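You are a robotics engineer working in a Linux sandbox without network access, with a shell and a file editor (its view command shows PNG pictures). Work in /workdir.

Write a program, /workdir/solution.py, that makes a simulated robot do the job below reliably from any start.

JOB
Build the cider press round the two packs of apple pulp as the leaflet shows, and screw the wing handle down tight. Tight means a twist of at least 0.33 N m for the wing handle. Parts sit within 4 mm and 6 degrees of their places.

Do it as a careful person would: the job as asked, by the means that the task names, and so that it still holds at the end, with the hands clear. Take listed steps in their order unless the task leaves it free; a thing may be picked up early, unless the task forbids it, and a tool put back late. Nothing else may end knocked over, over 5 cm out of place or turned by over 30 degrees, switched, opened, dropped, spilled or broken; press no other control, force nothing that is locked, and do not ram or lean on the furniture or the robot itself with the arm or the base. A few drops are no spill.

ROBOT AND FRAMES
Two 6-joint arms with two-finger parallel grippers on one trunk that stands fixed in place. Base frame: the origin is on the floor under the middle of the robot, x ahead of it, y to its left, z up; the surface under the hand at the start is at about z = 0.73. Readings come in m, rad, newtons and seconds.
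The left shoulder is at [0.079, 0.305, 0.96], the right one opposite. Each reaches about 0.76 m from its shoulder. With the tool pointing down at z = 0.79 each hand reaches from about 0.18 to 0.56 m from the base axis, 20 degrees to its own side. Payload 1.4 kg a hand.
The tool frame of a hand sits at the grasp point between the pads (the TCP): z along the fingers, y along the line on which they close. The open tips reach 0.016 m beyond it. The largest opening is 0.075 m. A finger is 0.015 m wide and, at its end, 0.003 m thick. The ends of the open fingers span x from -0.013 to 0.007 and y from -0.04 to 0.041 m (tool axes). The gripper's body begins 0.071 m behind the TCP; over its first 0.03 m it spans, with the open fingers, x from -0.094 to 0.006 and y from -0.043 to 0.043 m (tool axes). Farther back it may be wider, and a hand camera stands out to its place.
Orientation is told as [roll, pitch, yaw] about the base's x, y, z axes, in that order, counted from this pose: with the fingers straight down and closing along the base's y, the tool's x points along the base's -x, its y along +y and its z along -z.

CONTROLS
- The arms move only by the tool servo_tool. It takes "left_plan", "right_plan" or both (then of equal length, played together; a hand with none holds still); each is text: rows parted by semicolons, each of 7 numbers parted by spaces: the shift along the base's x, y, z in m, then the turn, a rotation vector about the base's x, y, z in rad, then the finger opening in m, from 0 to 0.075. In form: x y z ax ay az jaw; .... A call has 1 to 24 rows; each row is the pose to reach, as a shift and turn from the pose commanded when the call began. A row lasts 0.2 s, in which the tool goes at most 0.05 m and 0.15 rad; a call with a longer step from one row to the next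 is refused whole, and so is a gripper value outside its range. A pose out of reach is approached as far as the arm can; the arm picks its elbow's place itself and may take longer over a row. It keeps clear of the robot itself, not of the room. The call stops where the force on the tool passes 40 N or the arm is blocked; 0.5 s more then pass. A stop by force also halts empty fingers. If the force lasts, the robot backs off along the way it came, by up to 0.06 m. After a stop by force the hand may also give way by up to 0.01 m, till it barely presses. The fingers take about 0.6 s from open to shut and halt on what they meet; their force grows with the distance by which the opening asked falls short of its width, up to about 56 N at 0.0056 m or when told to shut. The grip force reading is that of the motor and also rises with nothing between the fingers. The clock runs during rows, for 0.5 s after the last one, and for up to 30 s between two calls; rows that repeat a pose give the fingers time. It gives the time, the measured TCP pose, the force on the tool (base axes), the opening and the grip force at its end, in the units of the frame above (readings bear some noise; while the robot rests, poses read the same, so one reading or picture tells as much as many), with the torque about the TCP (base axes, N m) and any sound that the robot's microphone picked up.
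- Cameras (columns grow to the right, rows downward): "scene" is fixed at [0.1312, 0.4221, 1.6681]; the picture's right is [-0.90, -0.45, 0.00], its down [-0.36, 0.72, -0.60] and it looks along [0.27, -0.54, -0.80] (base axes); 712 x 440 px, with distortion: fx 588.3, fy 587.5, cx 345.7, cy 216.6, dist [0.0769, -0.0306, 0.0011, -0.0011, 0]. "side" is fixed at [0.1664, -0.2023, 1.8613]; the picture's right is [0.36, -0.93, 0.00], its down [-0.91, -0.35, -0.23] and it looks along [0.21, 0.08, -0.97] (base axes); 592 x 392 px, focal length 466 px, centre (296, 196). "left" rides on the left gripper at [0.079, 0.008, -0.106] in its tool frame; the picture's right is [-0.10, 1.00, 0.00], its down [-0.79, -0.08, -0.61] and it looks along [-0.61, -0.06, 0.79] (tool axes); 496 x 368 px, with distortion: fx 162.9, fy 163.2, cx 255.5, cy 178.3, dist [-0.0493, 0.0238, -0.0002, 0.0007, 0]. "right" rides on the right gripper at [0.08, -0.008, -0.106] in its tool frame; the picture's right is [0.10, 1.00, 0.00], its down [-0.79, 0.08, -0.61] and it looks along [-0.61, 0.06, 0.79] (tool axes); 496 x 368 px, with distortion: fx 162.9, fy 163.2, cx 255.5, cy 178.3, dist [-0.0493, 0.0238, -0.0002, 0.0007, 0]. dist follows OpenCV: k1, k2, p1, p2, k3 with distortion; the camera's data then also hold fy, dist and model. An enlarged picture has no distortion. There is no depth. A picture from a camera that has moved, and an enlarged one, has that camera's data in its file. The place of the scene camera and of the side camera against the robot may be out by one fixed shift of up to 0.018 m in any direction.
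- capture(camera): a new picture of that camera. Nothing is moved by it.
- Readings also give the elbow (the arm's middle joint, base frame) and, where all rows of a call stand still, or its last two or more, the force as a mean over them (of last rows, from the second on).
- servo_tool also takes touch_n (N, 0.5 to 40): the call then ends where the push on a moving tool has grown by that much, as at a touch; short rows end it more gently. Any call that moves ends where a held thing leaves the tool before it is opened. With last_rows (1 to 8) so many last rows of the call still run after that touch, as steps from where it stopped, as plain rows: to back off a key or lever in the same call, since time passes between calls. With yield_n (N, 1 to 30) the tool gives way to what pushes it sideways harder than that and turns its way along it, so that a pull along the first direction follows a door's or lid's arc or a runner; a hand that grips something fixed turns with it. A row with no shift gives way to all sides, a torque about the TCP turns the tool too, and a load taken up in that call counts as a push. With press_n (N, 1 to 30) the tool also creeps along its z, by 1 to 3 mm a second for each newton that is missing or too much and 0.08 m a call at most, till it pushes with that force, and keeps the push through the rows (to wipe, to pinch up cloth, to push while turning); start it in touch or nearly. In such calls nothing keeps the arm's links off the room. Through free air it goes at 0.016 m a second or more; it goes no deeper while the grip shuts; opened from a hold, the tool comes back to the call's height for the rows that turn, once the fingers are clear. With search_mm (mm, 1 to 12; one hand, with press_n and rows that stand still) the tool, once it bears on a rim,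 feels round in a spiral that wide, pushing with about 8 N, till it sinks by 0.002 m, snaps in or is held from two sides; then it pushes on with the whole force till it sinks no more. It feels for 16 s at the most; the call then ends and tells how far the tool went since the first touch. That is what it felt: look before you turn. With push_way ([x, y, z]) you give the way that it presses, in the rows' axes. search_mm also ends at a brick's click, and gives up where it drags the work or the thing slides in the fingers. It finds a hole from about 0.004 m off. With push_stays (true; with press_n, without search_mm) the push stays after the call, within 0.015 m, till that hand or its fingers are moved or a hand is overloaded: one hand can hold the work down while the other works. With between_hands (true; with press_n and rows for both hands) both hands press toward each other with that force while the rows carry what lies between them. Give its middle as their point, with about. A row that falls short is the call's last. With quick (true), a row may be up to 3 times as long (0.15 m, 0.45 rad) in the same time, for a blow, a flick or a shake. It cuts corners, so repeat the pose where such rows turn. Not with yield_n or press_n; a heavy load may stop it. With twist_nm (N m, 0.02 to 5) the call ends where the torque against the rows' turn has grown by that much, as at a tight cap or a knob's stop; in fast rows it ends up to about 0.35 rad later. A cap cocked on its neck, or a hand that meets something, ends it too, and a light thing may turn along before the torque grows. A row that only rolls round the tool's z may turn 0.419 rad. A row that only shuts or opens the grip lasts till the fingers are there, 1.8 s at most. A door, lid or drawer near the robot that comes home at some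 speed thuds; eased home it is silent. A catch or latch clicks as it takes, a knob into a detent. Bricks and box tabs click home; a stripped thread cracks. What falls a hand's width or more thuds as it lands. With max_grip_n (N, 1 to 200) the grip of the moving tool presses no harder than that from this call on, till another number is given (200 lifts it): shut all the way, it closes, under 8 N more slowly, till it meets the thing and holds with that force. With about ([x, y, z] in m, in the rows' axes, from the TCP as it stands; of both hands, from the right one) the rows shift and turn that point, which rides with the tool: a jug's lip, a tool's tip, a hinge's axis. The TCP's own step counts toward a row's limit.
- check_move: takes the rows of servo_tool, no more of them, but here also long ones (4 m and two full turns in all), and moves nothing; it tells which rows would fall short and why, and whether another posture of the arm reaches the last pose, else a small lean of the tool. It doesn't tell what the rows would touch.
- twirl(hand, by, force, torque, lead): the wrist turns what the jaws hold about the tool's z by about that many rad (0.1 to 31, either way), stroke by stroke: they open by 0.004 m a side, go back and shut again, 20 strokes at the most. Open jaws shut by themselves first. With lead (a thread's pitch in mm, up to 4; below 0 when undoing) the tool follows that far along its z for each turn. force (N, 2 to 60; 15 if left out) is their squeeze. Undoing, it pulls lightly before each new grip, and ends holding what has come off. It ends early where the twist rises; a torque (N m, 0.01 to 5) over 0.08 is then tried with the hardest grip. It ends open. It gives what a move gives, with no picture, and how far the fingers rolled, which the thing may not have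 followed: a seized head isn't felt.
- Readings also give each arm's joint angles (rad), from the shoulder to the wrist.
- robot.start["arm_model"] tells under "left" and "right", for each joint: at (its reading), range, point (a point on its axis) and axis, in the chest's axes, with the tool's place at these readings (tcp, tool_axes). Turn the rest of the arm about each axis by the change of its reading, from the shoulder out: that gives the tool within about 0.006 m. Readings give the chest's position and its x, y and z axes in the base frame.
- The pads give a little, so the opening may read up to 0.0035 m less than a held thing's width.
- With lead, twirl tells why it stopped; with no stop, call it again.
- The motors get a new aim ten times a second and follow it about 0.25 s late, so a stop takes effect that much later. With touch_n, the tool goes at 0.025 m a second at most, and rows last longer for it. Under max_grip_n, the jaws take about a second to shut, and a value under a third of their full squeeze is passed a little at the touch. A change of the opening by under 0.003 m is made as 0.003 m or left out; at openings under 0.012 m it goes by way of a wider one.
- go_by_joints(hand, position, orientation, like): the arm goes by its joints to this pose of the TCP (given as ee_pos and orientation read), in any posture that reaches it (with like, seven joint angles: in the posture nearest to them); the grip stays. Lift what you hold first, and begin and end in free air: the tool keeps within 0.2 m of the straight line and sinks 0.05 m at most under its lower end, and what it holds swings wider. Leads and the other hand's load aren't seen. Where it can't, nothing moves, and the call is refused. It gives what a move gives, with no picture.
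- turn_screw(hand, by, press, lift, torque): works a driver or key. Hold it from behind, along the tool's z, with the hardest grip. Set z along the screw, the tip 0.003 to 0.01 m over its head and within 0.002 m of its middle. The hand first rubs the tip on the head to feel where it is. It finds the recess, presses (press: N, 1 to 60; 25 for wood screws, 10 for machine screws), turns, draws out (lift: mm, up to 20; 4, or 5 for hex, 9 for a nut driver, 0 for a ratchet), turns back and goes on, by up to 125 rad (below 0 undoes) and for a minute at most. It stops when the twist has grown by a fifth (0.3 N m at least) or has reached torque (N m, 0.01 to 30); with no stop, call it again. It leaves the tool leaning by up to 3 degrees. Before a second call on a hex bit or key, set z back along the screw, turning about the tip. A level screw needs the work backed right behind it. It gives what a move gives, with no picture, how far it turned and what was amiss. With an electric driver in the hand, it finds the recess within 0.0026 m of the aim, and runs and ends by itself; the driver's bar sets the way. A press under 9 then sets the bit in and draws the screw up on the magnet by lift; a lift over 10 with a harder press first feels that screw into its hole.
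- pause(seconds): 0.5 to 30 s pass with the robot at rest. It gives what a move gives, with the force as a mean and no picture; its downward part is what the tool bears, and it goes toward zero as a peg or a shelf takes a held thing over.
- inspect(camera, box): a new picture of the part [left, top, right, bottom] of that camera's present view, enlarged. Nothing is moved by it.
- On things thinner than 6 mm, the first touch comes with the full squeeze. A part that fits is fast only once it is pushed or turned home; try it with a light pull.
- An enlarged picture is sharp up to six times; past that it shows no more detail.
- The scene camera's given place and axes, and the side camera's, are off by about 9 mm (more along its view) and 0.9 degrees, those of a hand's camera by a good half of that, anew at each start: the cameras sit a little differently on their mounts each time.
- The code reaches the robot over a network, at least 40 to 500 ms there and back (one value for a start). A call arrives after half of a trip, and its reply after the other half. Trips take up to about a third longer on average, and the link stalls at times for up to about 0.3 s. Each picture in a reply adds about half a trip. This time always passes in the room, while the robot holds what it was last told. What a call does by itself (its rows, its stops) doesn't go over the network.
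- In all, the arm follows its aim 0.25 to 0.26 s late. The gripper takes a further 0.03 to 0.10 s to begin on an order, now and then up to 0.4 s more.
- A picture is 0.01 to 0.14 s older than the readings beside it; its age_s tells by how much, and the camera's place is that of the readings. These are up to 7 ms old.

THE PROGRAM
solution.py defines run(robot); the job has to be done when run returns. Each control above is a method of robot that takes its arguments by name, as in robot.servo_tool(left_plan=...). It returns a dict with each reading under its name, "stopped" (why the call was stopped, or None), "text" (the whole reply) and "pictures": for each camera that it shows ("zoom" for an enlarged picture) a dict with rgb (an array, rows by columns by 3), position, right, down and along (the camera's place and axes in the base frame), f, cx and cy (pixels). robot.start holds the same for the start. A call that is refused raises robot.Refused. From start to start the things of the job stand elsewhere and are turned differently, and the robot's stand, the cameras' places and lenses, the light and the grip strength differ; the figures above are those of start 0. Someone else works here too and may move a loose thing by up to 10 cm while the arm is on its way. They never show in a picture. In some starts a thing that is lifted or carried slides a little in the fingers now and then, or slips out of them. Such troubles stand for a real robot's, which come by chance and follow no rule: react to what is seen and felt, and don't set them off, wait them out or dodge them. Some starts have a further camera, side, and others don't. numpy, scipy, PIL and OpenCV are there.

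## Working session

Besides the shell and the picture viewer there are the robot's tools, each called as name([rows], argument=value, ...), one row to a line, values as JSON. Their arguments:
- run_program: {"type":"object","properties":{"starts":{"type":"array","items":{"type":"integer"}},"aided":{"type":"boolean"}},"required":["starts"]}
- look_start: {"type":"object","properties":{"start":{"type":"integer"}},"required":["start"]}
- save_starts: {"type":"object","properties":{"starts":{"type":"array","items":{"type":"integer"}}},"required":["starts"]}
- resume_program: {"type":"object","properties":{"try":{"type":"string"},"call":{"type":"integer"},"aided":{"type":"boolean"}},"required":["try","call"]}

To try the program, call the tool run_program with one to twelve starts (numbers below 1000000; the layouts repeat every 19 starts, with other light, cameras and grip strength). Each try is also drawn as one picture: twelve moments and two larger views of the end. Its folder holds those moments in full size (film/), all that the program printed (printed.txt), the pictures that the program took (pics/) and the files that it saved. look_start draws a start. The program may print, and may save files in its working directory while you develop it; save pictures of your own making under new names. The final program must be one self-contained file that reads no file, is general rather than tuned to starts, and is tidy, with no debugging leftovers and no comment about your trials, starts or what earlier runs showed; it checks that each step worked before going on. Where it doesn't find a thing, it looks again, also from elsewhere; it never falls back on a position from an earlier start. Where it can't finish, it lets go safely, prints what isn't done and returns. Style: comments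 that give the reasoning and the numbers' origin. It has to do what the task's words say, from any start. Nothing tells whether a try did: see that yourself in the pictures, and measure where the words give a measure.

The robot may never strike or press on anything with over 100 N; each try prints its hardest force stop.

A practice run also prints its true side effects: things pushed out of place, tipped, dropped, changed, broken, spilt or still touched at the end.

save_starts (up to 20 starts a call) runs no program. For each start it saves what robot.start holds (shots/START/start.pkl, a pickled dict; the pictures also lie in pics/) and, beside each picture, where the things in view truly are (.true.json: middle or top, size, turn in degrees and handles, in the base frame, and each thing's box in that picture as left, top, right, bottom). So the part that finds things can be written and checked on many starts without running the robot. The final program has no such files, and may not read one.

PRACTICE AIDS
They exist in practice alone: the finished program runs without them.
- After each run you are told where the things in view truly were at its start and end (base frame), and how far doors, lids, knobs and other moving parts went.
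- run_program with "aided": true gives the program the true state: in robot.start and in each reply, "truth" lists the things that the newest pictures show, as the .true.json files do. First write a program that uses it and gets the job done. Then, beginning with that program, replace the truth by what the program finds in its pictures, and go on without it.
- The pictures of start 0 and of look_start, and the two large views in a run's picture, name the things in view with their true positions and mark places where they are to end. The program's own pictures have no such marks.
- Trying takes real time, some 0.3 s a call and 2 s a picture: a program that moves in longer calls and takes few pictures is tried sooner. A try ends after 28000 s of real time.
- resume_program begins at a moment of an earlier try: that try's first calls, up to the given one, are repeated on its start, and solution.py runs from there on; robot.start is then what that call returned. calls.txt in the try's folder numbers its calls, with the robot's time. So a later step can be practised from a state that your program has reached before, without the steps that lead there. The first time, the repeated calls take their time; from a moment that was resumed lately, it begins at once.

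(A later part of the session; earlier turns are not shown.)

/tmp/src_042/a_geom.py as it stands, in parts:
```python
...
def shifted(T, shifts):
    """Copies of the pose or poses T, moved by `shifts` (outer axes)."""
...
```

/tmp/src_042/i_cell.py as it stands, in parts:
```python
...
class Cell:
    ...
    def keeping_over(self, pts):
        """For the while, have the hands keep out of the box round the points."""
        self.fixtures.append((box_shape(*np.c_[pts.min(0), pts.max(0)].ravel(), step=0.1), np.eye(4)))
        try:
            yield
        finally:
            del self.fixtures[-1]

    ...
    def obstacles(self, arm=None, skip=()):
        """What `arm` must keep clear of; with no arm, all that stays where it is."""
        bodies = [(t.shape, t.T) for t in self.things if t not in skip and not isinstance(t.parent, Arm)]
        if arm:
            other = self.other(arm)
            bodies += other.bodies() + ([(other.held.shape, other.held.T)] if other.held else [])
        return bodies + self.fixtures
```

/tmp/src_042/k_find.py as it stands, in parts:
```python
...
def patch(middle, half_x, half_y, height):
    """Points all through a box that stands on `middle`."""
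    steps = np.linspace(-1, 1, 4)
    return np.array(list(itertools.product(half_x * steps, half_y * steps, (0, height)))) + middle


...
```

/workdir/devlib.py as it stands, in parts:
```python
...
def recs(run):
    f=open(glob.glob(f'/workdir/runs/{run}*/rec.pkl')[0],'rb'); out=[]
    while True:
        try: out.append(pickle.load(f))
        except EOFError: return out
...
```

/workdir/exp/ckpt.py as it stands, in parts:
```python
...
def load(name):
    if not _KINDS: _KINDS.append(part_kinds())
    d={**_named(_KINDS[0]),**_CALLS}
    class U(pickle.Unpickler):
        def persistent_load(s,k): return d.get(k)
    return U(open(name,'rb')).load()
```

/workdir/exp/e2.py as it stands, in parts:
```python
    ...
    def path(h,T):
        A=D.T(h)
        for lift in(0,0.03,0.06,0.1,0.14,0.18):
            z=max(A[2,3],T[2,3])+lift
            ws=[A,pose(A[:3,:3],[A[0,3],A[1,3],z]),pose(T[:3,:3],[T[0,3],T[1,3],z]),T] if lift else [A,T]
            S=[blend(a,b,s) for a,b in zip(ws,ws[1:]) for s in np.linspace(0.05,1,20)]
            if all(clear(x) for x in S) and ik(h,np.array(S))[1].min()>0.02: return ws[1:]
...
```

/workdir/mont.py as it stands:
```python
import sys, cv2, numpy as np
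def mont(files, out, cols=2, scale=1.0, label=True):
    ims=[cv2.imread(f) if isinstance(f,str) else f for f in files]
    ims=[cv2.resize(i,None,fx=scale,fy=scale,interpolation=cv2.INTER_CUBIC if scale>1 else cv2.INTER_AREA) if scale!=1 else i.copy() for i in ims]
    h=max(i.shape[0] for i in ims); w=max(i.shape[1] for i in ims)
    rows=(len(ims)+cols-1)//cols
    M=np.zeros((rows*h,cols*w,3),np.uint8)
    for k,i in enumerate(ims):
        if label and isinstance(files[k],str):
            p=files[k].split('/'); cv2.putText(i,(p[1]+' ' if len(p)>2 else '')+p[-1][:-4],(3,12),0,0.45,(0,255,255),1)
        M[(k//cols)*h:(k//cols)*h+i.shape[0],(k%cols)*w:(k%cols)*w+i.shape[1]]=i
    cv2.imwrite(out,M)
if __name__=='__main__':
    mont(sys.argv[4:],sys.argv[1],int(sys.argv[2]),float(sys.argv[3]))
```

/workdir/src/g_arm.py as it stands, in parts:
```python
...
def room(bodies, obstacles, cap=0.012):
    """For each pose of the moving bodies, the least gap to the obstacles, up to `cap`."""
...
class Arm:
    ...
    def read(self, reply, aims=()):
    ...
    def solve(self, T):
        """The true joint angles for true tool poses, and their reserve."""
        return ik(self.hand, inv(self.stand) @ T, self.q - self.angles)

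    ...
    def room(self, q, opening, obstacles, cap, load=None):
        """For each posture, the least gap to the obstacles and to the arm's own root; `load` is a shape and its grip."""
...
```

```bash
cd /workdir; for r in runs/027* runs/032* runs/034* runs/041* runs/042*; do echo -n "$r: "; grep -hE 'PLAN (plate|block|hoop|collar|wing)' $r/log.txt | awk '{printf "%s:%s:%s:%s ", $3,$5,$6,($0 ~ /REST/ ? "REST":"s")}'; echo; done
```

```text
runs/027_start20: hoop:right:w5:s plate:right:w59:s plate:right:w15:s block:right:w36:s collar:right:w38:s wing:left:w30:s 
runs/027_start21: hoop:right:w5:s plate:right:w59:s plate:right:w15:s block:right:w36:s collar:right:w38:s wing:right:w30:s 
runs/027_start24: 
runs/027_start25: hoop:left:w5:s hoop:left:w5:s plate:left:w59:s plate:right:w15:REST plate:left:w59:s block:right:w36:REST block:left:w36:s collar:left:w38:s wing:left:w30:s 
runs/027_start27: hoop:right:w5:s plate:right:w59:s plate:right:w59:s plate:right:w15:s plate:right:w15:s plate:right:w15:s plate:right:w15:s plate:right:w15:s plate:right:w15:s plate:right:w15:s plate:right:w15:s 
runs/027_start28: hoop:right:w5:s plate:left:w59:s plate:right:w15:REST plate:left:w59:s block:right:w36:REST block:left:w36:s collar:left:w38:s wing:left:w30:s wing:left:w30:s 
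runs/027_start29: 
runs/027_start30: 
runs/027_start31: hoop:left:w5:s hoop:left:w5:s 
runs/027_start32: hoop:left:w5:s plate:left:w59:s plate:left:w15:s block:right:w36:REST block:left:w36:s collar:left:w38:s wing:left:w30:s 
runs/032_start0: hoop:right:w5:s hoop:right:w5:s hoop:right:w5:s hoop:right:w5:s hoop:right:w5:s hoop:right:w5:s hoop:right:w5:s hoop:right:w5:s hoop:right:w5:s hoop:right:w5:s 
runs/032_start15: hoop:left:w5:s plate:left:w59:s plate:right:w15:REST plate:right:w59:s block:right:w36:REST block:left:w36:s collar:left:w38:s wing:right:w17:s 
runs/032_start17: hoop:right:w5:s plate:right:w59:s plate:right:w15:s block:right:w36:s collar:right:w38:s wing:left:w17:s 
runs/032_start18: hoop:right:w5:REST hoop:right:w5:s plate:right:w59:s plate:right:w15:REST plate:left:w59:s block:right:w36:s collar:right:w38:s wing:left:w30:s 
runs/032_start4: hoop:right:w5:s plate:right:w59:s plate:right:w15:REST plate:right:w59:s block:right:w36:s collar:right:w38:s collar:right:w38:s wing:left:w30:s 
runs/032_start7: hoop:left:w5:s plate:left:w59:s plate:right:w15:REST plate:right:w15:REST plate:right:w59:s block:right:w36:REST block:left:w36:s collar:left:w38:s wing:left:w30:s 
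runs/034_start23: 
runs/034_start33: hoop:right:w5:s plate:right:w59:s plate:right:w15:REST plate:right:w59:s block:right:w36:s collar:right:w38:s wing:left:w30:s 
runs/034_start35: hoop:left:w5:s plate:left:w59:s plate:right:w15:REST plate:left:w59:s block:right:w36:REST block:right:w36:REST block:left:w36:s collar:left:w38:s wing:left:w30:s 
runs/034_start37: hoop:right:w5:REST hoop:right:w5:s plate:right:w59:s plate:right:w15:REST plate:right:w59:s block:right:w36:s collar:right:w38:s wing:left:w30:s wing:left:w30:s 
runs/034_start38: hoop:right:w5:s plate:right:w59:s plate:right:w15:s block:right:w36:s collar:right:w38:s wing:right:w30:s 
runs/034_start41: hoop:right:w5:s plate:left:w59:s plate:right:w15:REST plate:right:w59:s block:right:w36:s collar:right:w38:s wing:left:w30:s 
runs/041_start39: hoop:right:w5:s plate:right:w59:s plate:right:w15:s block:right:w36:s collar:right:w38:s wing:left:w30:s 
runs/042_start1: 
runs/042_start12: hoop:left:w5:s hoop:left:w5:s plate:left:w59:s plate:left:w59:s plate:left:w15:REST plate:left:w15:s block:right:w36:REST block:left:w36:s collar:right:w38:s collar:left:w38:s collar:left:w38:s wing:left:w30:s 
runs/042_start3: hoop:right:w5:s plate:right:w59:s plate:left:w59:s plate:right:w15:s plate:right:w15:s block:right:w36:s collar:right:w38:s collar:right:w38:s wing:left:w30:s 
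runs/042_start9: hoop:left:w5:s plate:left:w59:s plate:right:w59:s plate:left:w59:s plate:right:w15:REST plate:right:w15:s block:right:w36:REST 
```

```bash
cd /workdir; awk '$1>=557 && $1<=600' runs/042_start9/log.txt | cut -c1-170 | grep -v ' fit ' | head -70; echo; awk '$1>=985 && $1<=992' runs/042_start12/log.txt | cut -c1-170 | head -30
```

```text
557   see 557 scene pan q0.68 n25 s0 [-0.   0.1  0.1] [ 0.03  0.04 -0.01] 
557   see 557 scene plate q0.64 n21 s2 [ 0.3  1.3 -1.6] [0.26 0.09 0.15] 
557 NOT SEATED plate [-2.4  4.2 -1.3] [-0.2  -0.73  0.2 ] t 909.6
557 PLAN plate 0 right w59 z39: [0.54 0.11] e21 o15 d0 c0.3 > [0.54 0.11] e22 o15 d1 c0.3 SEAT  2s
561   see 561 right plate q0.79 n5 s1 [ 0.7 -1.6 -0. ] [0.06 0.02 0.01] 
564   see 564 side plate q0.64 n22 s0 [ 0.2  0.4 -0.1] [-0.1  -0.17 -0.02] 
567 taken gap 59.0 width 59.6 F [-6.  -7.7 -1.4] aim-read [0.6 1.9 9.9] grip 50.9
568   see 568 right plate q0.70 n16 s1 [1.1 0.2 0.4] [0.27 0.91 0.03] 
568 in hand [ 0.1 -0.   1. ] [-0.12  0.84  0.24] 
568    off [ 0.2  2.9 21.1] [-0.43  0.13  0.24] F [-6.  -7.7 -1.4] aim-read [0.6 1.9 9.9] gap 59.0 t 933.0
570   see 570 scene pan q0.73 n10 s0 [0. 0. 0.] [0.   0.   0.01] 
570   see 570 scene plate q0.67 n35 s1 [-0.9 -0.1 -0.6] [-0.1  -0.4   0.38] 
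571   see 571 side pan q0.70 n10 s0 [ 0.  -0.1 -0. ] [ 0.01  0.   -0.02] 
571   see 571 side plate q0.60 n14 s0 [0.1 0.  0.2] [0.05 0.12 0.02] 
571 in hand [ 0.5 -0.1  0.4] [-0.42  0.5   0.13] 
571    off [12.4  1.3 43.7] [ 0.44 -0.92  0.1 ] F [4.5 6.5 0.6] aim-read [ 0.1 -0.3 -2. ] gap 59.0 t 934.8
575   see 575 scene pan q0.66 n22 s0 [-0.1 -0.   0.1] [ 0.02  0.02 -0.02] 
575   see 575 scene plate q0.65 n35 s1 [0.2 0.5 0.8] [-0.09 -0.33  0.02] 
576   see 576 side pan q0.69 n14 s0 [-0.  -0.1 -0. ] [ 0.01 -0.   -0.02] 
576   see 576 side plate q0.59 n14 s0 [ 0.1 -0.1  0. ] [-0.01 -0.09 -0.11] 
576 in hand [-0.4 -0.   0.1] [-0.27  0.    0.14] 
576    off [-0.2 -0.1 31.3] [-0.19 -0.48 -0.19] F [-3.1 -3.3 -1.2] aim-read [0.8 2.2 6.7] gap 59.0 t 939.8
580 TROUBLE something holds the right hand back held True gap 59.0 at [0.547 0.108 0.895] t 945.5
587   see 587 left pan q0.63 n97 s2 [ 0.3  0.7 -0.8] [-0.02 -0.02  0.15] 
591   see 591 left pan q0.69 n89 s0 [-0.1 -0.  -0.3] [-0.02  0.03  0.14] 
596   see 596 left pan q0.66 n90 s2 [ 0.  -1.4 -1. ] [-0.14 -0.02  0.1 ] 
597   see 588 left pan q0.64 n97 s2 [ 0.6  0.5 -0.7] [ 0.01 -0.07  0.11] 
597   see 588 left rack q0.68 n175 s2 [ 0.7  0.5 -0.3] [-0.09  0.1  -0.17] 
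597   see 588 left board q0.76 n21 s0 [ 0.  -0.3  0.1] [-0.01 -0.01 -0.03] 
597   see 589 scene pan q0.69 n104 s1 [ 0.1  0.2 -0.2] [-0.05 -0.05  0.07] 
597   see 589 scene rack q0.76 n199 s1 [-0.2 -0.  -0.1] [-0.01  0.01  0.17] 
597   see 589 scene board q0.77 n26 s0 [0.1 0.1 0.1] [ 0.01  0.04 -0.08] 
597   see 592 left pan q0.64 n89 s3 [ 0.5 -0.3 -1.5] [-0.01 -0.01  0.08] 
597   see 592 left rack q0.72 n74 s2 [0.1 0.6 0.6] [ 0.01 -0.02 -0.08] 
597   see 592 left board q0.82 n46 s1 [-0.6  0.1  0.2] [-0.02  0.   -0.04] 
597   see 593 side pan q0.65 n101 s0 [ 0.1  0.1 -0.2] [ 0.01  0.01 -0.  ] 
597   see 593 side rack q0.77 n214 s1 [-0.1 -0.  -0.2] [ 0.02 -0.01 -0.04] 
597   see 593 side board q0.83 n22 s0 [-0.   0.2 -0. ] [ 0.    0.   -0.02] 
597   see 597 left pan q0.59 n90 s5 [ 0.8  0.1 -1.7] [-0.03 -0.04  0.1 ] 
597   see 597 left rack q0.73 n112 s1 [ 0.2 -0.  -0.5] [ 0.   -0.02 -0.08] 
597   see 597 left board q0.73 n41 s3 [-0.2 -0.6  0.7] [-0.01  0.01  0.05] 
597 TROUBLE  rating 1.02 plate 5 [0.549 0.104 0.872] [ 0.04 -0.    1.  ]
597 TROUBLE hunted plate moved [  2.1  -2.  -42.8] to [0.549 0.104 0.872] up [0.04 0.   1.  ] t 981.3
597 NOT SEATED plate [ 1.3 -5.1 -0.9] [ -0.25  -2.57 -15.48] t 981.3
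597 PLAN plate 0 left w59 z39: [0.54 0.11] e27 o15 d0 c0.4 > [0.54 0.11] e30 o15 d1 c0.2 SEAT  2s
599   see 599 left plate q0.62 n15 s2 [ 0.2 -0.3 -0.9] [-0.12  0.37  0.  ] 

985   see 985 right collar q0.29 n14 s0 [ 0.2  0.2 -0.2] [-0.05 -0.05  0.01] BAD
989   see 986 scene pan q0.76 n4 s0 [ 0.1 -0.1  0.1] [ 0. -0. -0.] 
989   see 988 left pan q0.51 n6 s0 [ 0.   0.1 -0.3] [0.03 0.02 0.03] 
989   see 989 side pan q0.74 n10 s0 [ 0.  -0.1  0. ] [ 0.01 -0.   -0.  ] 
989   see 987 right collar q0.67 n13 s11 [ 0.7 -0.1 -3.9] [-2.62 26.09  0.02] 
989   see 988 left collar q0.70 n15 s1 [-3.3 -0.7  1. ] [-0.19  0.06 -0.16] 
989   see 989 side collar q0.61 n8 s1 [-0.8 -0.3  0.9] [ 0.02 -0.02  0.22] 
989   see 987 right collar q0.67 n13 s11 [ 0.7 -0.1 -3.9] [-2.62 26.09  0.02] 
989   see 988 left collar q0.70 n15 s1 [-3.3 -0.7  1. ] [-0.19  0.06 -0.16] 
989   see 989 side collar q0.61 n8 s1 [-0.8 -0.3  0.9] [ 0.02 -0.02  0.22] 
989   see 988 left collar q0.44 n11 s0 [-0.1 -0.  -0.8] [-0.32  0.19  0.  ] 
989   see 989 side collar q0.41 n8 s1 [ 0.2 -0.3  0.3] [-0.83 -0.69 -0.67] 
989   see 987 right collar q0.27 n14 s0 [ 0.   0.3 -0.2] [-0.12 -0.19 -0.03] BAD
989   see 989 side collar q0.43 n9 s1 [ 2.4 -0.1 -0.4] [ 3.1   4.54 -1.24] 
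989   see 987 right collar q0.37 n14 s0 [0.6 0.3 1.9] [-1.2   0.19 -0.55] BAD
989   see 988 left collar q0.35 n13 s6 [-1.8  0.3 -1.6] [ 2.41  2.97 -0.72] BAD
989   see 987 right collar q0.67 n13 s11 [ 0.7 -0.1 -3.9] [-2.62 26.09  0.02] 
989   see 988 left collar q0.70 n15 s1 [-3.3 -0.7  1. ] [-0.19  0.06 -0.16] 
989   see 989 side collar q0.61 n8 s1 [-0.8 -0.3  0.9] [ 0.02 -0.02  0.22] 
989 in hand [-7.7  0.3  0.2] [ 2.61 24.78  1.05] REVISED [0.46 0.15] e86 o22 d1 c1.9
989    off [ 1.2  2.  42.2] [  27.71   14.85 -132.34] F [ 1.7 -0.5 -1. ] aim-read [ 0.4 -1.2  6.5] gap 36.3 t 1849.3
990    >> servo_tool None ['left hand out of reach, approached as far as the arm can: row 6 (row 6: joint 6 at its end (1 is at the shoulder); short by 0.002 m and 0.105 
991 TROUBLE the left arm was stopped: out of reach held True gap 36.3 at [0.451 0.148 0.96 ] t 1854.5
```

```bash
cd /workdir; sed -n 572,584p runs/042_start9/calls.txt | cut -c1-330; cat devlib.py | grep -n "^def \|^class "; cat exp/dev.py | head -70
```

```text
572 937.2 s servo_tool
573 938.5 s servo_tool
574 939.8 s servo_tool
575 940.0 s inspect
576 940.3 s inspect
577 941.8 s servo_tool
578 943.0 s servo_tool
579 944.3 s servo_tool
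580 945.5 s servo_tool
581 947.6 s servo_tool
582 954.9 s servo_tool
583 956.2 s servo_tool
584 957.5 s servo_tool
6:def loadpics(run):
10:def samples(v,shape,T,occ=(),idx=None):
22:def jac(v,Pc,c):
28:def bump(T,d,c): return shifted(turned(T,d[3:],c),d[:3])
29:def match1(v,px,n,sig):
32:def refine(v,shape,T,sigs=(6,4,3,2,1.5,1.2,1.2),occ=(),prior=(0.02,0.2)):
39:def draw(v,items,scale=1.0,label='',occ=(),gamma=1.0):
45:def rectify(v,T,o,a,b,ext,res=0.0002,grid=0.01,gamma=0.7):
56:def truth(s):
61:def true_pan(s):
64:def recs(run):
69:def recview(R,n):
71:def fitparams(make,P,free,obs,sigs=(3,2,1.5,1.2,1.2),prior=0.003):
92:class Replayer:
103:def reload_at(run,n):
106:def mm(v): return np.round(np.asarray(v)*1000,1)
107:def dg(v): return np.round(np.asarray(v)/DEG,2)
import pickle, os, time, sys, traceback, io
np.set_printoptions(precision=4,suppress=True,linewidth=200)
_LOG=open('log.txt','w')
def log(*a):
    print('%3d'%REC.n,*a,file=_LOG,flush=True)
def mm(v): return np.round(np.asarray(v)*1000,1)
def dg(v): return np.round(np.asarray(v)/DEG,2)
class Rec:
    def __init__(s,robot):
        s.r=robot; s.start=robot.start; s.Refused=robot.Refused; s.n=0; s.f=open('rec.pkl','wb'); s.dump('start',{},robot.start); s.last=robot.start; s.truth=robot.start.get('truth')
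    def dump(s,name,k,r):
        r=dict(r); r['pictures']={c:{**p,'rgb':cv2.imencode('.png',p['rgb'])[1]} for c,p in r.get('pictures',{}).items()}
        pickle.dump((name,k,r),s.f); s.f.flush()
    def __getattr__(s,name):
        def f(**k):
            r=getattr(s.r,name)(**k); s.n+=1; s.dump(name,k,r); s.truth=r.get('truth',s.truth)
            extra=[l for l in r['text'].split('\n') if l and not l.startswith(('left_','right_','time_s','chest','picture','left joints allow','right joints allow'))]
            if name not in('capture','inspect','check_move'):
                s.last=r
                if r['stopped'] or extra: log('   >>',name,r['stopped'],extra)
            return r
        return f
# ---- checkpoints: the whole object graph, with code objects and shapes by name
exec(open('/workdir/exp/ckpt.py').read())
# ---- overlays
_OV={}
def _flush():
    os.makedirs('ov',exist_ok=True)
    for n,im in list(_OV.items()):
        cv2.imwrite('ov/%04d.jpg'%n,im,[1,85])
    _OV.clear()
_shoot=Cell.shoot
def shoot(self,camera,pts=None):
    _flush(); s=_shoot(self,camera,pts)
    if s: s.n=REC.n; _canvas(s)
    return s
def _canvas(s):
    if s.n not in _OV:
        im=cv2.imread('ov/%04d.jpg'%s.n) if os.path.exists('ov/%04d.jpg'%s.n) else None
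        if im is None:
            im=cv2.resize(s.view.rgb[:,:,::-1],None,fx=744/s.view.width,fy=744/s.view.width,interpolation=cv2.INTER_CUBIC); cv2.putText(im,'%d %s'%(s.n,s.name),(3,18),0,0.6,(0,255,255),2)
        _OV[s.n]=im
    return _OV[s.n]
Cell.shoot=shoot
_fit=Fit.__init__
def _fit_init(self,view,outline,X0,*a):
    _fit(self,view,outline,X0,*a); self.X0=X0; self.px=outline.place(self.pose)[0]
Fit.__init__=_fit_init
_track=Cell.track
def track(self,shot,thing,*a,**k):
    fit=_track(self,shot,thing,*a,**k)
    if fit:
        t=twist_of(inv(fit.X0)@fit.pose); log('  see',shot.n,shot.name,thing.name,'q%.2f n%.0f s%.0f'%(fit.quality,fit.stretches,fit.surprise),mm(t[:3]),dg(t[3:]),'' if fit.good else 'BAD')
        im=_canvas(shot)
        for p in (fit.px+.5)*744/shot.view.width-.5: cv2.circle(im,(int(p[0]*16),int(p[1]*16)),10,(0,255,0) if fit.good else (255,0,255),-1,cv2.LINE_AA,4)
    return fit
Cell.track=track
NAMES={'oak stave':'stave','pack of apple pulp':'pack','half round plate':'plate','basket hoop':'hoop','bridge block':'block','thrust collar':'collar'}
def true_things(s):
    import json,glob
    d={}
    for f in glob.glob(f'/workdir/shots/{s%19}/pics/*.true.json'):
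        for t in json.load(open(f))['things']: d[(t['name'],tuple(t['centre']))]=t
    return list(d.values())
def run(robot):
    global REC
    REC=Rec(robot); s=int(os.getcwd().split('start')[-1].split('_')[0])
    try: main(REC,s)
    except Exception:
        log(traceback.format_exc()); print(traceback.format_exc()[-600:])
```

```bash
cd /workdir; cat > /tmp/r1.py <<'E'
exec(open('/workdir/devlib.py').read())
R=recs('042_start9')
for n in range(572,584):
    name,k,r=R[n]
    if name=='servo_tool':
        rows=k['right_plan'].split(';'); print(n,len(rows),rows[-1],'|',np.round(r['right_ee_pos'],4),r['right_orientation'],r['right_wrist_force'],np.round(r['right_joint angles'],3))
E
python3 /tmp/r1.py; python3 mont.py /tmp/m.png 2 1 runs/042_start9/ov/0575.jpg runs/042_start9/ov/0576.jpg
```

```text
572 5  -0.01226 0.00057 -0.00924 -0.00010 0.00825 -0.00427 0.00000 | [0.5478 0.1013 0.9166] [-0.052, -1.15, -0.03] [0.1, -0.1, -0.8] [0.862 0.967 0.    1.004 0.253 2.407 0.494]
573 3  -0.00031 0.00362 0.00693 0.00810 -0.01366 0.00210 0.00000 | [0.5478 0.1061 0.9243] [-0.024, -1.169, -0.05] [1.4, 1.9, -0.9] [0.869 0.962 0.    0.998 0.239 2.414 0.487]
574 3  -0.00019 -0.00128 -0.00243 -0.00365 0.00767 -0.00240 0.00000 | [0.5471 0.1043 0.9236] [-0.038, -1.162, -0.042] [-3.1, -3.3, -1.2] [0.867 0.963 0.    0.995 0.255 2.416 0.492]
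577 3  0.00047 -0.00011 -0.00570 0.00229 0.01099 0.00393 0.00000 | [0.5478 0.1054 0.9227] [-0.01, -1.163, -0.066] [-0.3, -0.9, 0.4] [0.867 0.962 0.    0.998 0.246 2.409 0.497]
578 3  0.00025 -0.00178 -0.00393 -0.00811 0.00997 -0.00035 0.00000 | [0.5475 0.1049 0.9207] [-0.017, -1.15, -0.054] [-1.7, -1.4, -0.6] [0.864 0.965 0.    0.991 0.26  2.4   0.501]
579 3  0.00086 -0.00214 -0.00181 -0.00736 -0.00267 -0.00650 0.00000 | [0.5483 0.1044 0.9187] [-0.04, -1.15, -0.037] [-0.7, 0.2, 0.1] [0.864 0.974 0.    0.981 0.269 2.403 0.497]
580 3  0.00032 -0.00130 0.00257 0.00599 -0.00609 -0.00333 0.00000 | [0.5475 0.102  0.9144] [-0.035, -1.15, -0.044] [0.7, 2.1, -0.4] [0.862 0.967 0.    1.012 0.244 2.403 0.499]
581 7  -0.00046 -0.00080 0.02419 0.00252 0.00027 0.00076 0.00000 | [0.547  0.1011 0.9352] [-0.042, -1.148, -0.038] [-4.0, -4.7, -2.2] [0.862 0.948 0.    0.963 0.314 2.403 0.499]
582 3  -0.00066 -0.00049 -0.00428 -0.00263 0.00203 -0.00005 0.00000 | [0.5472 0.1002 0.9342] [-0.04, -1.147, -0.044] [0.8, 3.0, -1.4] [0.86  0.948 0.    0.969 0.312 2.405 0.501]
583 2  0.00000 0.00000 0.00000 0.00000 0.00000 0.00000 0.07100 | [0.5474 0.1002 0.9343] [-0.036, -1.147, -0.047] [-0.9, -0.2, -1.5] [0.86  0.948 0.    0.967 0.314 2.405 0.503]
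```

View /tmp/m.png

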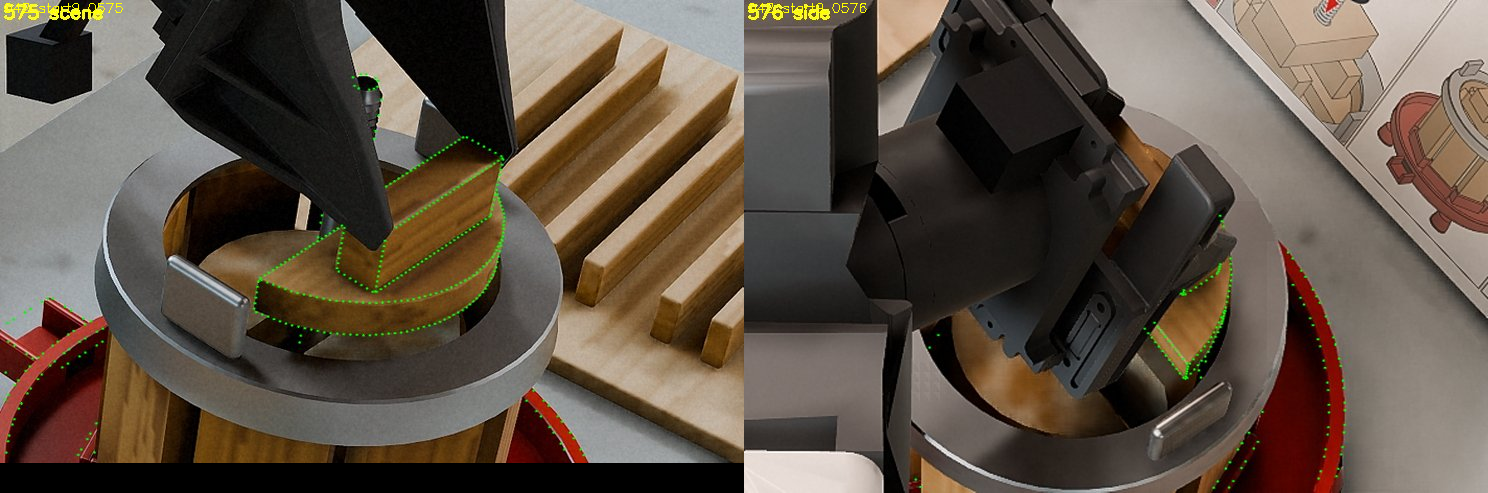

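```bash
cd /workdir; ls runs/042_start9/*.pkl | tail -4; tail -5 runs/042_start9/log.txt | cut -c1-200; sed -n 703,706p runs/042_start9/calls.txt; sed -n 88,107p devlib.py; cat /tmp/q2.py; cat fake.py | head -60
```

```text
runs/042_start9/ck703.pkl
runs/042_start9/ck704.pkl
runs/042_start9/ck88.pkl
runs/042_start9/rec.pkl
701    off [ 226.  -236.4   32.1] [-0.6   0.26  0.6 ] F [ 0.8 -1.3 -1.8] aim-read [ 3.8 -0.3  6.4] gap 35.2 t 1159.2
703 TROUBLE DROPPED block row 11 from [ 0.362 -0.03   0.783] up [0.   0.01 1.  ] gap 0.0
703 TROUBLE the right arm was stopped: dropped held True gap 0.0 at [ 0.362 -0.03   0.783] t 1164.2
704 TROUBLE UNRECOVERED block no free place for the right arm
704 CHECKPOINT
703 1164.2 s servo_tool
704 1182.6 s servo_tool
        for k,x in zip(free,d): P[k]+=x
        for o,Hi,B,g,c,_ in keep: o[1]=bump(o[1],Hi@(g-B@d),c)
    sd=np.sqrt(np.diag(np.linalg.inv(A)))
    print(' '.join('%s=%.1f(%.1f)'%(k,P[k]*1000,s*1000) for k,s in zip(free,sd)),'q %.3f'%np.mean([k[-1] for k in keep])); return P
class Replayer:
    class Refused(Exception): pass
    def __init__(s,run,n): s.R=recs(run); s.n=n; s.start=s.dec(s.R[n][2])
    def dec(s,r):
        r=dict(r); r['pictures']={c:{**p,'rgb':cv2.imdecode(p['rgb'],1)} for c,p in r['pictures'].items()}; return r
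    def __getattr__(s,name):
        def f(**k):
            s.n+=1
            assert s.n<len(s.R) and s.R[s.n][0]==name,('diverged',s.n,name)
            return s.dec(s.R[s.n][2])
        return f
def reload_at(run,n):
    global REC
    REC=Replayer(run,n); return load(glob.glob('/workdir/runs/%s*/ck%d.pkl'%(run,n))[0])
def mm(v): return np.round(np.asarray(v)*1000,1)
def dg(v): return np.round(np.asarray(v)/DEG,2)
import sys,time,glob; sys.path.insert(0,'/workdir')
from devlib import *
def desc(st,arm,g):
    c=Call(st,arm,g); T=c.T@c.grip
    return '%s e%d az%d c%.1f'%(np.round(T[:2,3],2),math.asin(min(1,-T[2,2]))/DEG,math.atan2(T[1,2],T[0,2])/DEG,c.cost)
def chain(c,things,seat):
    t=time.time(); cost,legs=best_way(c,things,seat)
    return '%.0fs cost %.1f '%(time.time()-t,cost)+' || '.join('%s w%d: %s > %s'%(arm.hand[0],1000*a.widths[g],desc(a,arm,g),desc(b,arm,g)) for a,b,arm,g in legs)
if __name__=='__main__':
  for n in sys.argv[1:]:
    w,steps,th=load('drops/fell_%s.pkl'%n); c=w.cell
    s=source(c,th)
    for arm in c.arms.values(): s.examine(arm)
    print(n,th.name,mm(th.middle),np.round(th.T[2,:3],2),'grips',[int(np.isfinite(s.costs(a)).sum()) for a in c.arms.values()],'lift',mm(s.lift),chain(c,[th],steps[0][0]),flush=True)
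# kinematic stand-in for the robot: smoke tests without the simulator
import sys,os,pickle,numpy as np,time
src=open('/workdir/solution.py').read(); s=int(sys.argv[1])
os.makedirs(f'/tmp/fake_start{s}',exist_ok=True); os.chdir(f'/tmp/fake_start{s}'); G={'__name__':'solution'}; exec(compile(src,'solution.py','exec'),G); globals().update({k:v for k,v in G.items() if not k.startswith('__')})
class Fake:
    Refused=ValueError
    def __init__(f):
        f.start=pickle.load(open(f'/workdir/shots/{s}/start.pkl','rb')); f.st=dict(f.start)
        f.T={h:pose(Rotation.from_euler('xyz',f.st[h+'_orientation']).as_matrix()@TOOL_DOWN,f.st[h+'_ee_pos']) for h in SIDE}
    def servo_tool(f,**k):
        for h in SIDE:
            if h+'_plan' not in k: continue
            rows=np.array([r.split() for r in k[h+'_plan'].split(';')],float); prev=np.zeros(7); assert len(rows)<=24
            for r in rows:
                assert norm(r[:3]-prev[:3])<=0.05 and norm(rotvec(rot(r[3:6])@rot(prev[3:6]).T))<=0.15,(r,prev); prev=r
            T=f.T[h]=pose(rot(r[3:6])@f.T[h][:3,:3],f.T[h][:3,3]+r[:3]); q,res=ik(h,T); S=SIDE[h]; p=np.pi/2
            assert res>-0.2,res
            f.st[h+'_joint angles']=[-S*q[0],q[1],0,q[2]+p,q[3]+p,S*q[4]+p,S*q[5]]; f.st[h+'_ee_pos']=T[:3,3]; f.st[h+'_orientation']=Rotation.from_matrix(T[:3,:3]@TOOL_DOWN).as_euler('xyz')
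            f.st[h+'_finger_gap']=r[6] if r[6]>0 else sys._getframe(4).f_locals.get('width',0.01)
        return {**f.st,'pictures':{},'stopped':None,'text':''}
    def inspect(f,camera,box=None):
        p=dict(f.start['pictures'][camera]); p['rgb']=p['rgb']*0
        if box: z=p['rgb'].shape[1]/(box[2]-box[0]); p.update(f=p['f']*z,fy=p['f']*z,cx=(p['cx']-box[0])*z,cy=(p['cy']-box[1])*z,dist=[0]*5)
        return {'pictures':{'zoom':p},'stopped':None,'text':''}
    capture=inspect
t=time.time(); run(Fake()); print('%.0f s'%(time.time()-t))
```

```bash
cd /workdir; cat > /tmp/r2.py <<'E'
import sys; sys.path.insert(0,'/workdir')
from devlib import *
w,steps=load('runs/042_start9/ck704.pkl'); c=w.cell
spot=np.array([0.362,-0.03,0.73])
for arm in c.arms.values():
    print(arm.hand,np.round(arm.T[:3,3],3),np.round(arm.T[:3,2],2),np.round(arm.q,2),arm.solve(arm.T)[1],arm.opening)
    print(' room',arm.room(arm.q[None],arm.opening,c.obstacles(arm),0.03), [ (k,round(float(arm.room(arm.q[None],arm.opening,[o],0.03)[0]),4)) for k,o in enumerate(c.obstacles(arm)) if arm.room(arm.q[None],arm.opening,[o],0.03)[0]<0.02],len(c.obstacles(arm)))
    with c.keeping_over(patch(spot,.14,.14,.12)): print(' room in box',arm.room(arm.q[None],arm.opening,c.obstacles(arm),0.03))
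arm=c.arms['right']
for back in (0,.04,.08,.12,-.04):
    T=shifted(arm.T,[-back,0,max(0.04,0.89-arm.T[2,3])]); q,res=arm.solve(T); print(back,res,arm.room(q[None],arm.opening,c.obstacles(arm),0.03))
print(c.fixtures[1][0].low,c.fixtures[1][0].high)
E
python3 /tmp/r2.py
```

```text
left [0.33  0.293 0.996] [ 0.25 -0.77 -0.59] [ 0.59  0.14  0.47 -0.26 -0.89  0.87] 0.26860685307870813 0.075
 room [0.03] [] 29
 room in box [0.03]
right [ 0.36  -0.03   0.791] [ 0.39  0.01 -0.92] [ 0.75  0.6   0.28 -1.18 -0.26 -0.72] 1.09519877128918 0.0
 room [0.03] [] 29
 room in box [-0.06]
0 0.749062666322575 [0.03]
0.04 0.7658926896399837 [0.03]
0.08 0.7645949677216203 [0.03]
0.12 0.7462276206765985 [0.03]
-0.04 0.7124912169064521 [0.03]
[-0.2   -0.428  0.8  ] [0.168 0.428 0.883]
```

```bash
cd /workdir; awk '/^class Scout/,0' src/k_find.py; cat src/l_tip.py
```

```text
class Scout:
    """Finds the pan and the parts, and finds them again when they have been moved."""

    def __init__(self, cell):
        self.cell = cell
        self.before = {arm: [] for arm in cell.arms.values()}

    def red_disc(self, shot):
        """For each point of PLACES, how much a shot shows a red disc of the pan's size there."""
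        r = np.linalg.norm(level_grid((-0.17, -0.17), (0.171, 0.171), 0.005), axis=2)
        disc, ring = r < 0.095, (r > 0.135) & (r < 0.17)
        red, seen = laid_flat(shot, redness(shot.view.rgb), PLACES, TABLE_Z + 0.04)
        return cv2.filter2D(red * seen, -1, np.float32(disc / disc.sum() - ring / ring.sum()))

    def bearing(self, shot, pan):
        """Take in the direction in which a shot shows the red disc, which is true to about 8 mm; returns if it did."""
        score = self.red_disc(shot) * (np.linalg.norm(PLACES - pan.T[:2, 3], axis=2) < 0.12)
        if score.max() > 0.55:
            peak = np.r_[PLACES.reshape(-1, 2)[score.argmax()], TABLE_Z]
            ray = unit(peak - shot.T[:3, 3]) @ pan.T[:3, :3]
            info = block_diag(np.eye(3) - np.outer(ray, ray), np.zeros((3, 3))) / 0.008 ** 2
            self.cell.belief.fuse(pan, shot, inv(shot.T) @ pose(pan.T[:3, :3], peak), info)
        self.cell.belief.retire(shot)
        return score.max() > 0.55

    def find_pan(self):
        """The pan is the red disc on which the cameras agree; its spout and rib tell its turn."""
        cell = self.cell
        shots = [cell.shoot(camera) for camera in cell.cameras.values()]
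        spot = PLACES.reshape(-1, 2)[cv2.GaussianBlur(sum(map(self.red_disc, shots)), (0, 0), 4).argmax()]
        pan = cell.add("pan", None, pose(None, [*spot, TABLE_Z]), spread6([40, 40, 0.5], [0.05, 0.05, 6]))
        cameras = [cell.cameras[shot.name] for shot in shots if self.bearing(shot, pan)]
        shots = [cell.shoot(camera, 1.15 * pan.shape.points + pan.T[:3, 3]) for camera in cameras]
        # The slots repeat every 45 degrees.
        for turns in ((-15, 0, 15), range(0, 360, 45)):
            cell.choose_turn(pan, shots, turns)
        fits = [cell.track(shot, pan) for shot in shots]
        for shot in shots:
            cell.belief.retire(shot)
        if any(fit and fit.good for fit in fits):
            cell.pan = pan
        else:
            cell.forget(pan)
        return cell.pan is not None

    def set_out(self):
        """Calibrate arms and cameras, and find the pan, the boards and all the parts."""
        cell = self.cell
        # Till the things are known, the hands keep over the height of the tallest: first the spindle, then the staves.
        cell.fixtures.append((box_shape(0.25, 1.0, -0.9, 0.9, TABLE_Z, TABLE_Z + 0.21, step=0.1), np.eye(4)))
        middle = patch([0.5, 0, TABLE_Z], 0.12, 0.25, 0.05)
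        for arm in cell.arms.values():
            park(cell, arm, middle)
            cell.find_fingers(arm)
        tries = 0
        while not self.find_pan():
            if (tries := tries + 1) > 2:
                raise Trouble("the pan is not to be seen")
            for arm in cell.arms.values():
                vantage(cell, arm, middle, self.before[arm])
        cell.fixtures[-1] = box_shape(0.25, 1.0, -0.9, 0.9, TABLE_Z, TABLE_Z + 0.125, step=0.1), np.eye(4)
        place = pose(None, cell.pan.T[:3, 3] + [0.15, 0, 0])
        leaflet = cell.add("leaflet", None, place, spread6([20, 20, 1], [0.2, 1.5, 4]))
        for camera in cell.cameras.values():
            if camera.parent is None:
                cell.look(camera, [leaflet])
        rack = next(t for t in self.find(GROUNDS + PARTS) if t.name == "full rack")
        del cell.fixtures[-1]
        # The staves are easier to find together; each is looked at before it is taken.
        rack.kind = cell.kinds["rack"]
        for place in RACK_PLACES:
            cell.add("stave", rack, pose(None, place), spread6([0.8, 2, 0.3], [0.5, 1, 1.5])).attach(None)

    def views(self, arm, pts, count):
        """Shots of the points from new places of a hand's camera, and from the fixed cameras while nothing hides them."""
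        cell, shots, own = self.cell, [], self.cell.cameras[arm.hand]
        fixed = [camera for camera in cell.cameras.values() if camera.parent is None]
        for k in range(count + 1):
            if k < count:
                vantage(cell, arm, pts, self.before[arm])
                # The pan is a mark for where the camera is.
                if all(fit.good for fit in cell.look(own, [cell.pan]).values()):
                    shots.append(cell.shoot(own, pts))
            elif fixed:
                park(cell, arm, pts)
            for camera in list(fixed):
                if k == count or cell.hidden(camera, pts).mean() < 0.04:
                    shots.append(cell.shoot(camera, pts))
                    fixed.remove(camera)
        return [shot for shot in shots if shot]

    def survey(self):
        """Shots of the table on both sides of the pan."""
        cell, shots, middle = self.cell, [], self.cell.pan.T[:3, 3]
        for hand, arm in cell.arms.items():
            camera, pts = cell.cameras[hand], patch(middle, 0.15, 0.15, 0.15)
            # Two postures round the pan calibrate the arm roughly; at first its camera may be out by 0.1 rad.
            for _ in range(2):
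                vantage(cell, arm, pts, self.before[arm])
                if len(self.before[arm]) == 1:
                    self.bearing(cell.shoot(camera), cell.pan)
                cell.look(camera, [cell.pan])
            side = patch(middle + [-0.04, 0.32 * SIDE[hand], 0], 0.22, 0.19, 0.08)
            shots += self.views(arm, side, 4)
            park(cell, arm, pts)
        return shots

    def find(self, wanted):
        """Find things of the wanted kinds anywhere on the table, looking from ever new places; returns them."""
        cell, shots, found, wanted, visited, spot = self.cell, [], [], list(wanted), [], None
        low, high = (0.15, cell.pan.T[1, 3] - 0.6), cell.pan.T[:2, 3] + [0.25, 0.65]
        for attempt, enough in enumerate((0.72, 0.72, 0.7, 0.68, 0.66, 0.64)):
            if spot is None:
                shots += self.survey()
            else:
                shots += self.views(cell.arms["left" if spot[1] > 0 else "right"], patch([*spot[:2], TABLE_Z], 0.08, 0.08, 0.1), 2)
                visited.append(spot)
            doubts = []
            for group in ([name for name in wanted if (name in GROUNDS) == first] for first in (True, False)):
                if group:
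                    things, spots = self.identify(shots, group, low, high, enough)
                    found, doubts = found + things, doubts + spots
                    for thing in things:
                        wanted.remove(thing.name)
            if not wanted:
                break
            fresh = [p for p in doubts if all(norm(p - old) > 0.04 for old in visited)]
            spot = fresh[0] if fresh and attempt != 2 else None
        for shot in shots:
            cell.belief.retire(shot)
        if wanted:
            raise Trouble("not to be seen: " + ", ".join(wanted))
        return found

    def examine(self, name, T, shots):
        """Add a thing at about the pose T and fit it to the shots; returns it and how well its edges show."""
        cell = self.cell
        T = max(T @ cell.kinds[name].alike, key=lambda one: round(one[2, 2], 6))
        thing = cell.add(name, None, T, np.zeros(6))
        lean = 0.1 if name in GROUNDS else 0.25 / thing.shape.radius
        thing.loosen(spread6([3, 3, min(3, 5 * lean)], [lean, lean, 5]), pose(None, apply(T, thing.shape.middle)))
        fits = [fit for shot in near(shots, T) if (fit := cell.track(shot, thing))]
        return thing, sum(fit.quality * fit.stretches for fit in fits) / (10 + sum(fit.stretches for fit in fits))

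    def overlaps(self, name, T, depth):
        """Whether a thing at T would lie in the pan, or reach into a thing that is known."""
        shape = self.cell.kinds[name].shape
        return norm((apply(T, shape.middle) - self.cell.pan.T[:3, 3])[:2]) < 0.12 or any(clearance(shape, T, t.shape, t.T, 0.001)[0] < -depth
                   or (t.name == name and norm(apply(T, shape.middle) - apply(t.T, shape.middle)) < 0.4 * shape.radius)
                   for t in self.cell.things)

    def identify(self, shots, wanted, low, high, enough):
        """Add those of the `wanted` kinds that the shots show between two corners with a score of `enough`.

        The right kind in the right place scores 0.7 to 1, wood grain and shadows under 0.65. Each
        thing found sharpens what is known of the cameras, so the search is repeated for the rest.
        Returns the things, and the places of the best candidates that fell short.
        """
        cell, relief, tries, found, doubts = self.cell, Relief(self.cell, shots, low, high), [], [], []
        for name in dict.fromkeys(wanted):
            shape, count, hits = cell.kinds[name].shape, wanted.count(name), []
            for up, span in RESTS[name]:
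                rests = [shifted(resting(shape, up), [0, 0, TABLE_Z + z]) for z in (0, BOARD)[:2 - (name in GROUNDS)]]
                best = relief.search(shape, rests, span * DEG, count + 25, cell.front())
                best = list(itertools.islice((hit for hit in best if not self.overlaps(name, hit[1], 0.011)), count + 3))
                hits += best + [(score, turned(T, a * DEG * UP, apply(T, shape.middle)))
                                for score, T in best[:count] for a in LOOKALIKES.get(name, ())]
            for score, T in hits:
                with cell.belief.trial():
                    thing, quality = self.examine(name, T, shots)
                    tries.append((score + quality + allowance(thing, shots), name, thing.T))
                    cell.things.remove(thing)
        wanted = list(wanted)
        for score, name, T in sorted(tries, key=lambda one: -one[0]):
            if name in wanted and not self.overlaps(name, T, 0.006):
                if score >= enough:
                    found.append(self.examine(name, T, shots)[0])
                    wanted.remove(name)
                else:
                    doubts.append(apply(T, cell.kinds[name].shape.middle))
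        if found and wanted:
            more, doubts = self.identify(shots, wanted, low, high, enough)
            found += more
        return found, doubts


# --------------------------------------------------- a pack on its flat side
def on_flat_side(thing):
    return thing.name == "pack" and thing.T[2, 0] > 0.8


class Righting:
    """A way to stand up a pack that lies on its flat side, where it is too wide to grip and no finger gets under it.

    The shut fingers bear on one end. A first push takes the pack up to a board's edge and swings it round
    the corner that touches, till it is square to the edge. A second one tips it over the edge onto the board.
    `edge` is a frame on the board's upper edge with x pointing inward; `end` is the pack's z at the end that leads.
    """

    HEIGHT = 0.028    # of the fingertip over the flat side; the higher, the less it relies on friction
    # N toward the pivot, which gives the friction (a board slides at about 4), and along the way (half the weight).
    PRESS, DRAG = 3.5, 1.5

    def __init__(self, pack, board, edge, end):
        self.pack, self.board, self.edge = pack, board, edge
        self.spot = np.array([PACK_FLAT + self.HEIGHT, 0, PACK_H - end])
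        self.heading = pack.T[:3, :3] @ unit([0, 0, end - self.spot[2]])
        ahead, aside, _ = self.heading @ edge[:3, :3]
        self.skew = math.atan2(aside, ahead)
        corners = apply(pack.T, [[PACK_FLAT + BOARD, side * 0.045, end] for side in (1, -1)])
        depths = apply(inv(edge), corners)[:, 0]
        self.run = -depths.max() / max(ahead, 0.1)
        corner = corners[depths.argmax()] + self.run * self.heading
        up_to = shifted(pack.T, np.outer(np.linspace(0, 1, 4), self.run * self.heading))
        round_to = [turned(up_to[-1], -a * UP, corner) for a in np.linspace(0, self.skew, 7)]
        over = [turned(round_to[-1], a * DEG * edge[:3, 1], edge[:3, 3]) for a in range(0, 91, 6)]
        self.course = np.array([*up_to, *round_to, *over])
        self.square = abs(self.skew) < 4 * DEG and self.run < 0.005
        # The pack's poses in the push that is due, and the point about which it turns.
        self.poses = self.course[11:] if self.square else self.course[:11]
        self.pivot = apply(over[0], [PACK_FLAT + BOARD, 0, end]) if self.square else corner

    def tip(self, R):
        """The foremost place on the end of the shut fingers, for a tool that is turned as R."""
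        return np.r_[np.clip(4 * self.heading @ R, -1, 1)[:2] * [0.005, 0.003], 0.016]

    def tools(self, R):
        """The tool's poses: before the push, all through it, and after it."""
        tools = shifted(pose(R, -R @ self.tip(R)), apply(self.poses, self.spot[None])[:, 0])
        outward = (self.poses[[0, -1], :3, 2]) * (1 if self.spot[2] else -1)
        return np.array([shifted(tools[0], 0.012 * outward[0]), *tools, shifted(tools[-1], 0.02 * outward[1])])

    def push(self, arm, R):
        """Give the push step by step, so that the force has time to build up."""
        tip, tools = self.tip(R), self.tools(R)[1:-1]
        spots, extra, sink = apply(tools, tip[None])[:, 0], 0.0, 0.0
        # Once the pack is over its pivot, its weight no longer holds it back.
        drags = self.DRAG * np.cos(np.linspace(0, math.pi / 2, len(spots)) * self.square)
        for tool, spot, along, drag in zip(tools, spots, map(unit, np.gradient(spots, axis=0)), drags):
            inward = unit(self.pivot - spot)
            # Bearing down more steeply it may press harder, but from about 8 N on the soft wrist would buckle.
            press = self.PRESS / max(norm(inward[:2]), 0.65) * inward
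            for _ in range(3):
                arm.move([arm.aim_for(shifted(tool, sink * inward), press + (drag + extra) * along, tip)], 0.006)
                # The tip follows a pack that sinks, and pushes harder on one that lags: about 25 mm take a newton.
                miss = (apply(arm.T, tip) - spot) * self.square
                sink, extra = np.clip(miss @ inward, -0.006, 0.008), np.clip(extra - 40 * miss @ along, -1, 1.5)
                if miss @ along > -0.005:
                    break


def best_righting(cell, pack):
    """The best way to stand a pack up at any edge of a board, with the arm and the turn of its tool."""
    obstacles, choices = cell.obstacles(skip=[pack]), []
    for board, side, end in itertools.product(cell.boards(), range(4), (0, PACK_H)):
        facing = rz(side * math.pi / 2)
        half_depth, half_length, _ = np.abs(board.shape.high @ facing)
        way = Righting(pack, board, board.T @ pose(facing, facing @ [-half_depth, 0, BOARD]), end)
        along = apply(inv(way.edge) @ way.course[-1], pack.shape.middle)[1]
        if (abs(way.skew) > 60 * DEG or not -0.015 < way.run < 0.1 or abs(along) > half_length - 0.02
                or room([(pack.shape, shifted(way.course, 0.01 * UP))], obstacles, 0.002).min() < -0.003):
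            continue
        for arm, lean, aside, roll in itertools.product(cell.arms.values(), (0, 12, 25, 40), (0, -15, 15, -30, 30), range(0, 360, 15)):
            R = rz(yaw_of(way.edge) + way.skew / 2) @ ry(-lean * DEG) @ rx(aside * DEG) @ rz(roll * DEG) @ TOOL_DOWN
            tools = way.tools(R)
            q, reserve = arm.solve(np.vstack([tools, shifted(tools[:1], 0.03 * UP)]))
            if reserve.min() > 0.1 and room(hand_bodies(tools[1:2], np.zeros(1)), [(pack.shape, pack.T)], 0.002)[0] > -0.002:
                cost = tightness(arm.room(q[::2], 0, obstacles, 0.008).min()) + 2 * max(0, 1 - reserve.min() / 0.5) ** 2
                choices.append((cost + abs(way.skew) + 20 * way.run + (abs(aside) + abs(lean - 25)) / 150, way, arm, R))
    cost, *best = min(choices, key=lambda choice: choice[0], default=[np.inf])
    if cost == np.inf:
        raise Trouble("a pack lies on its flat side where it can't be stood up")
    return best
```

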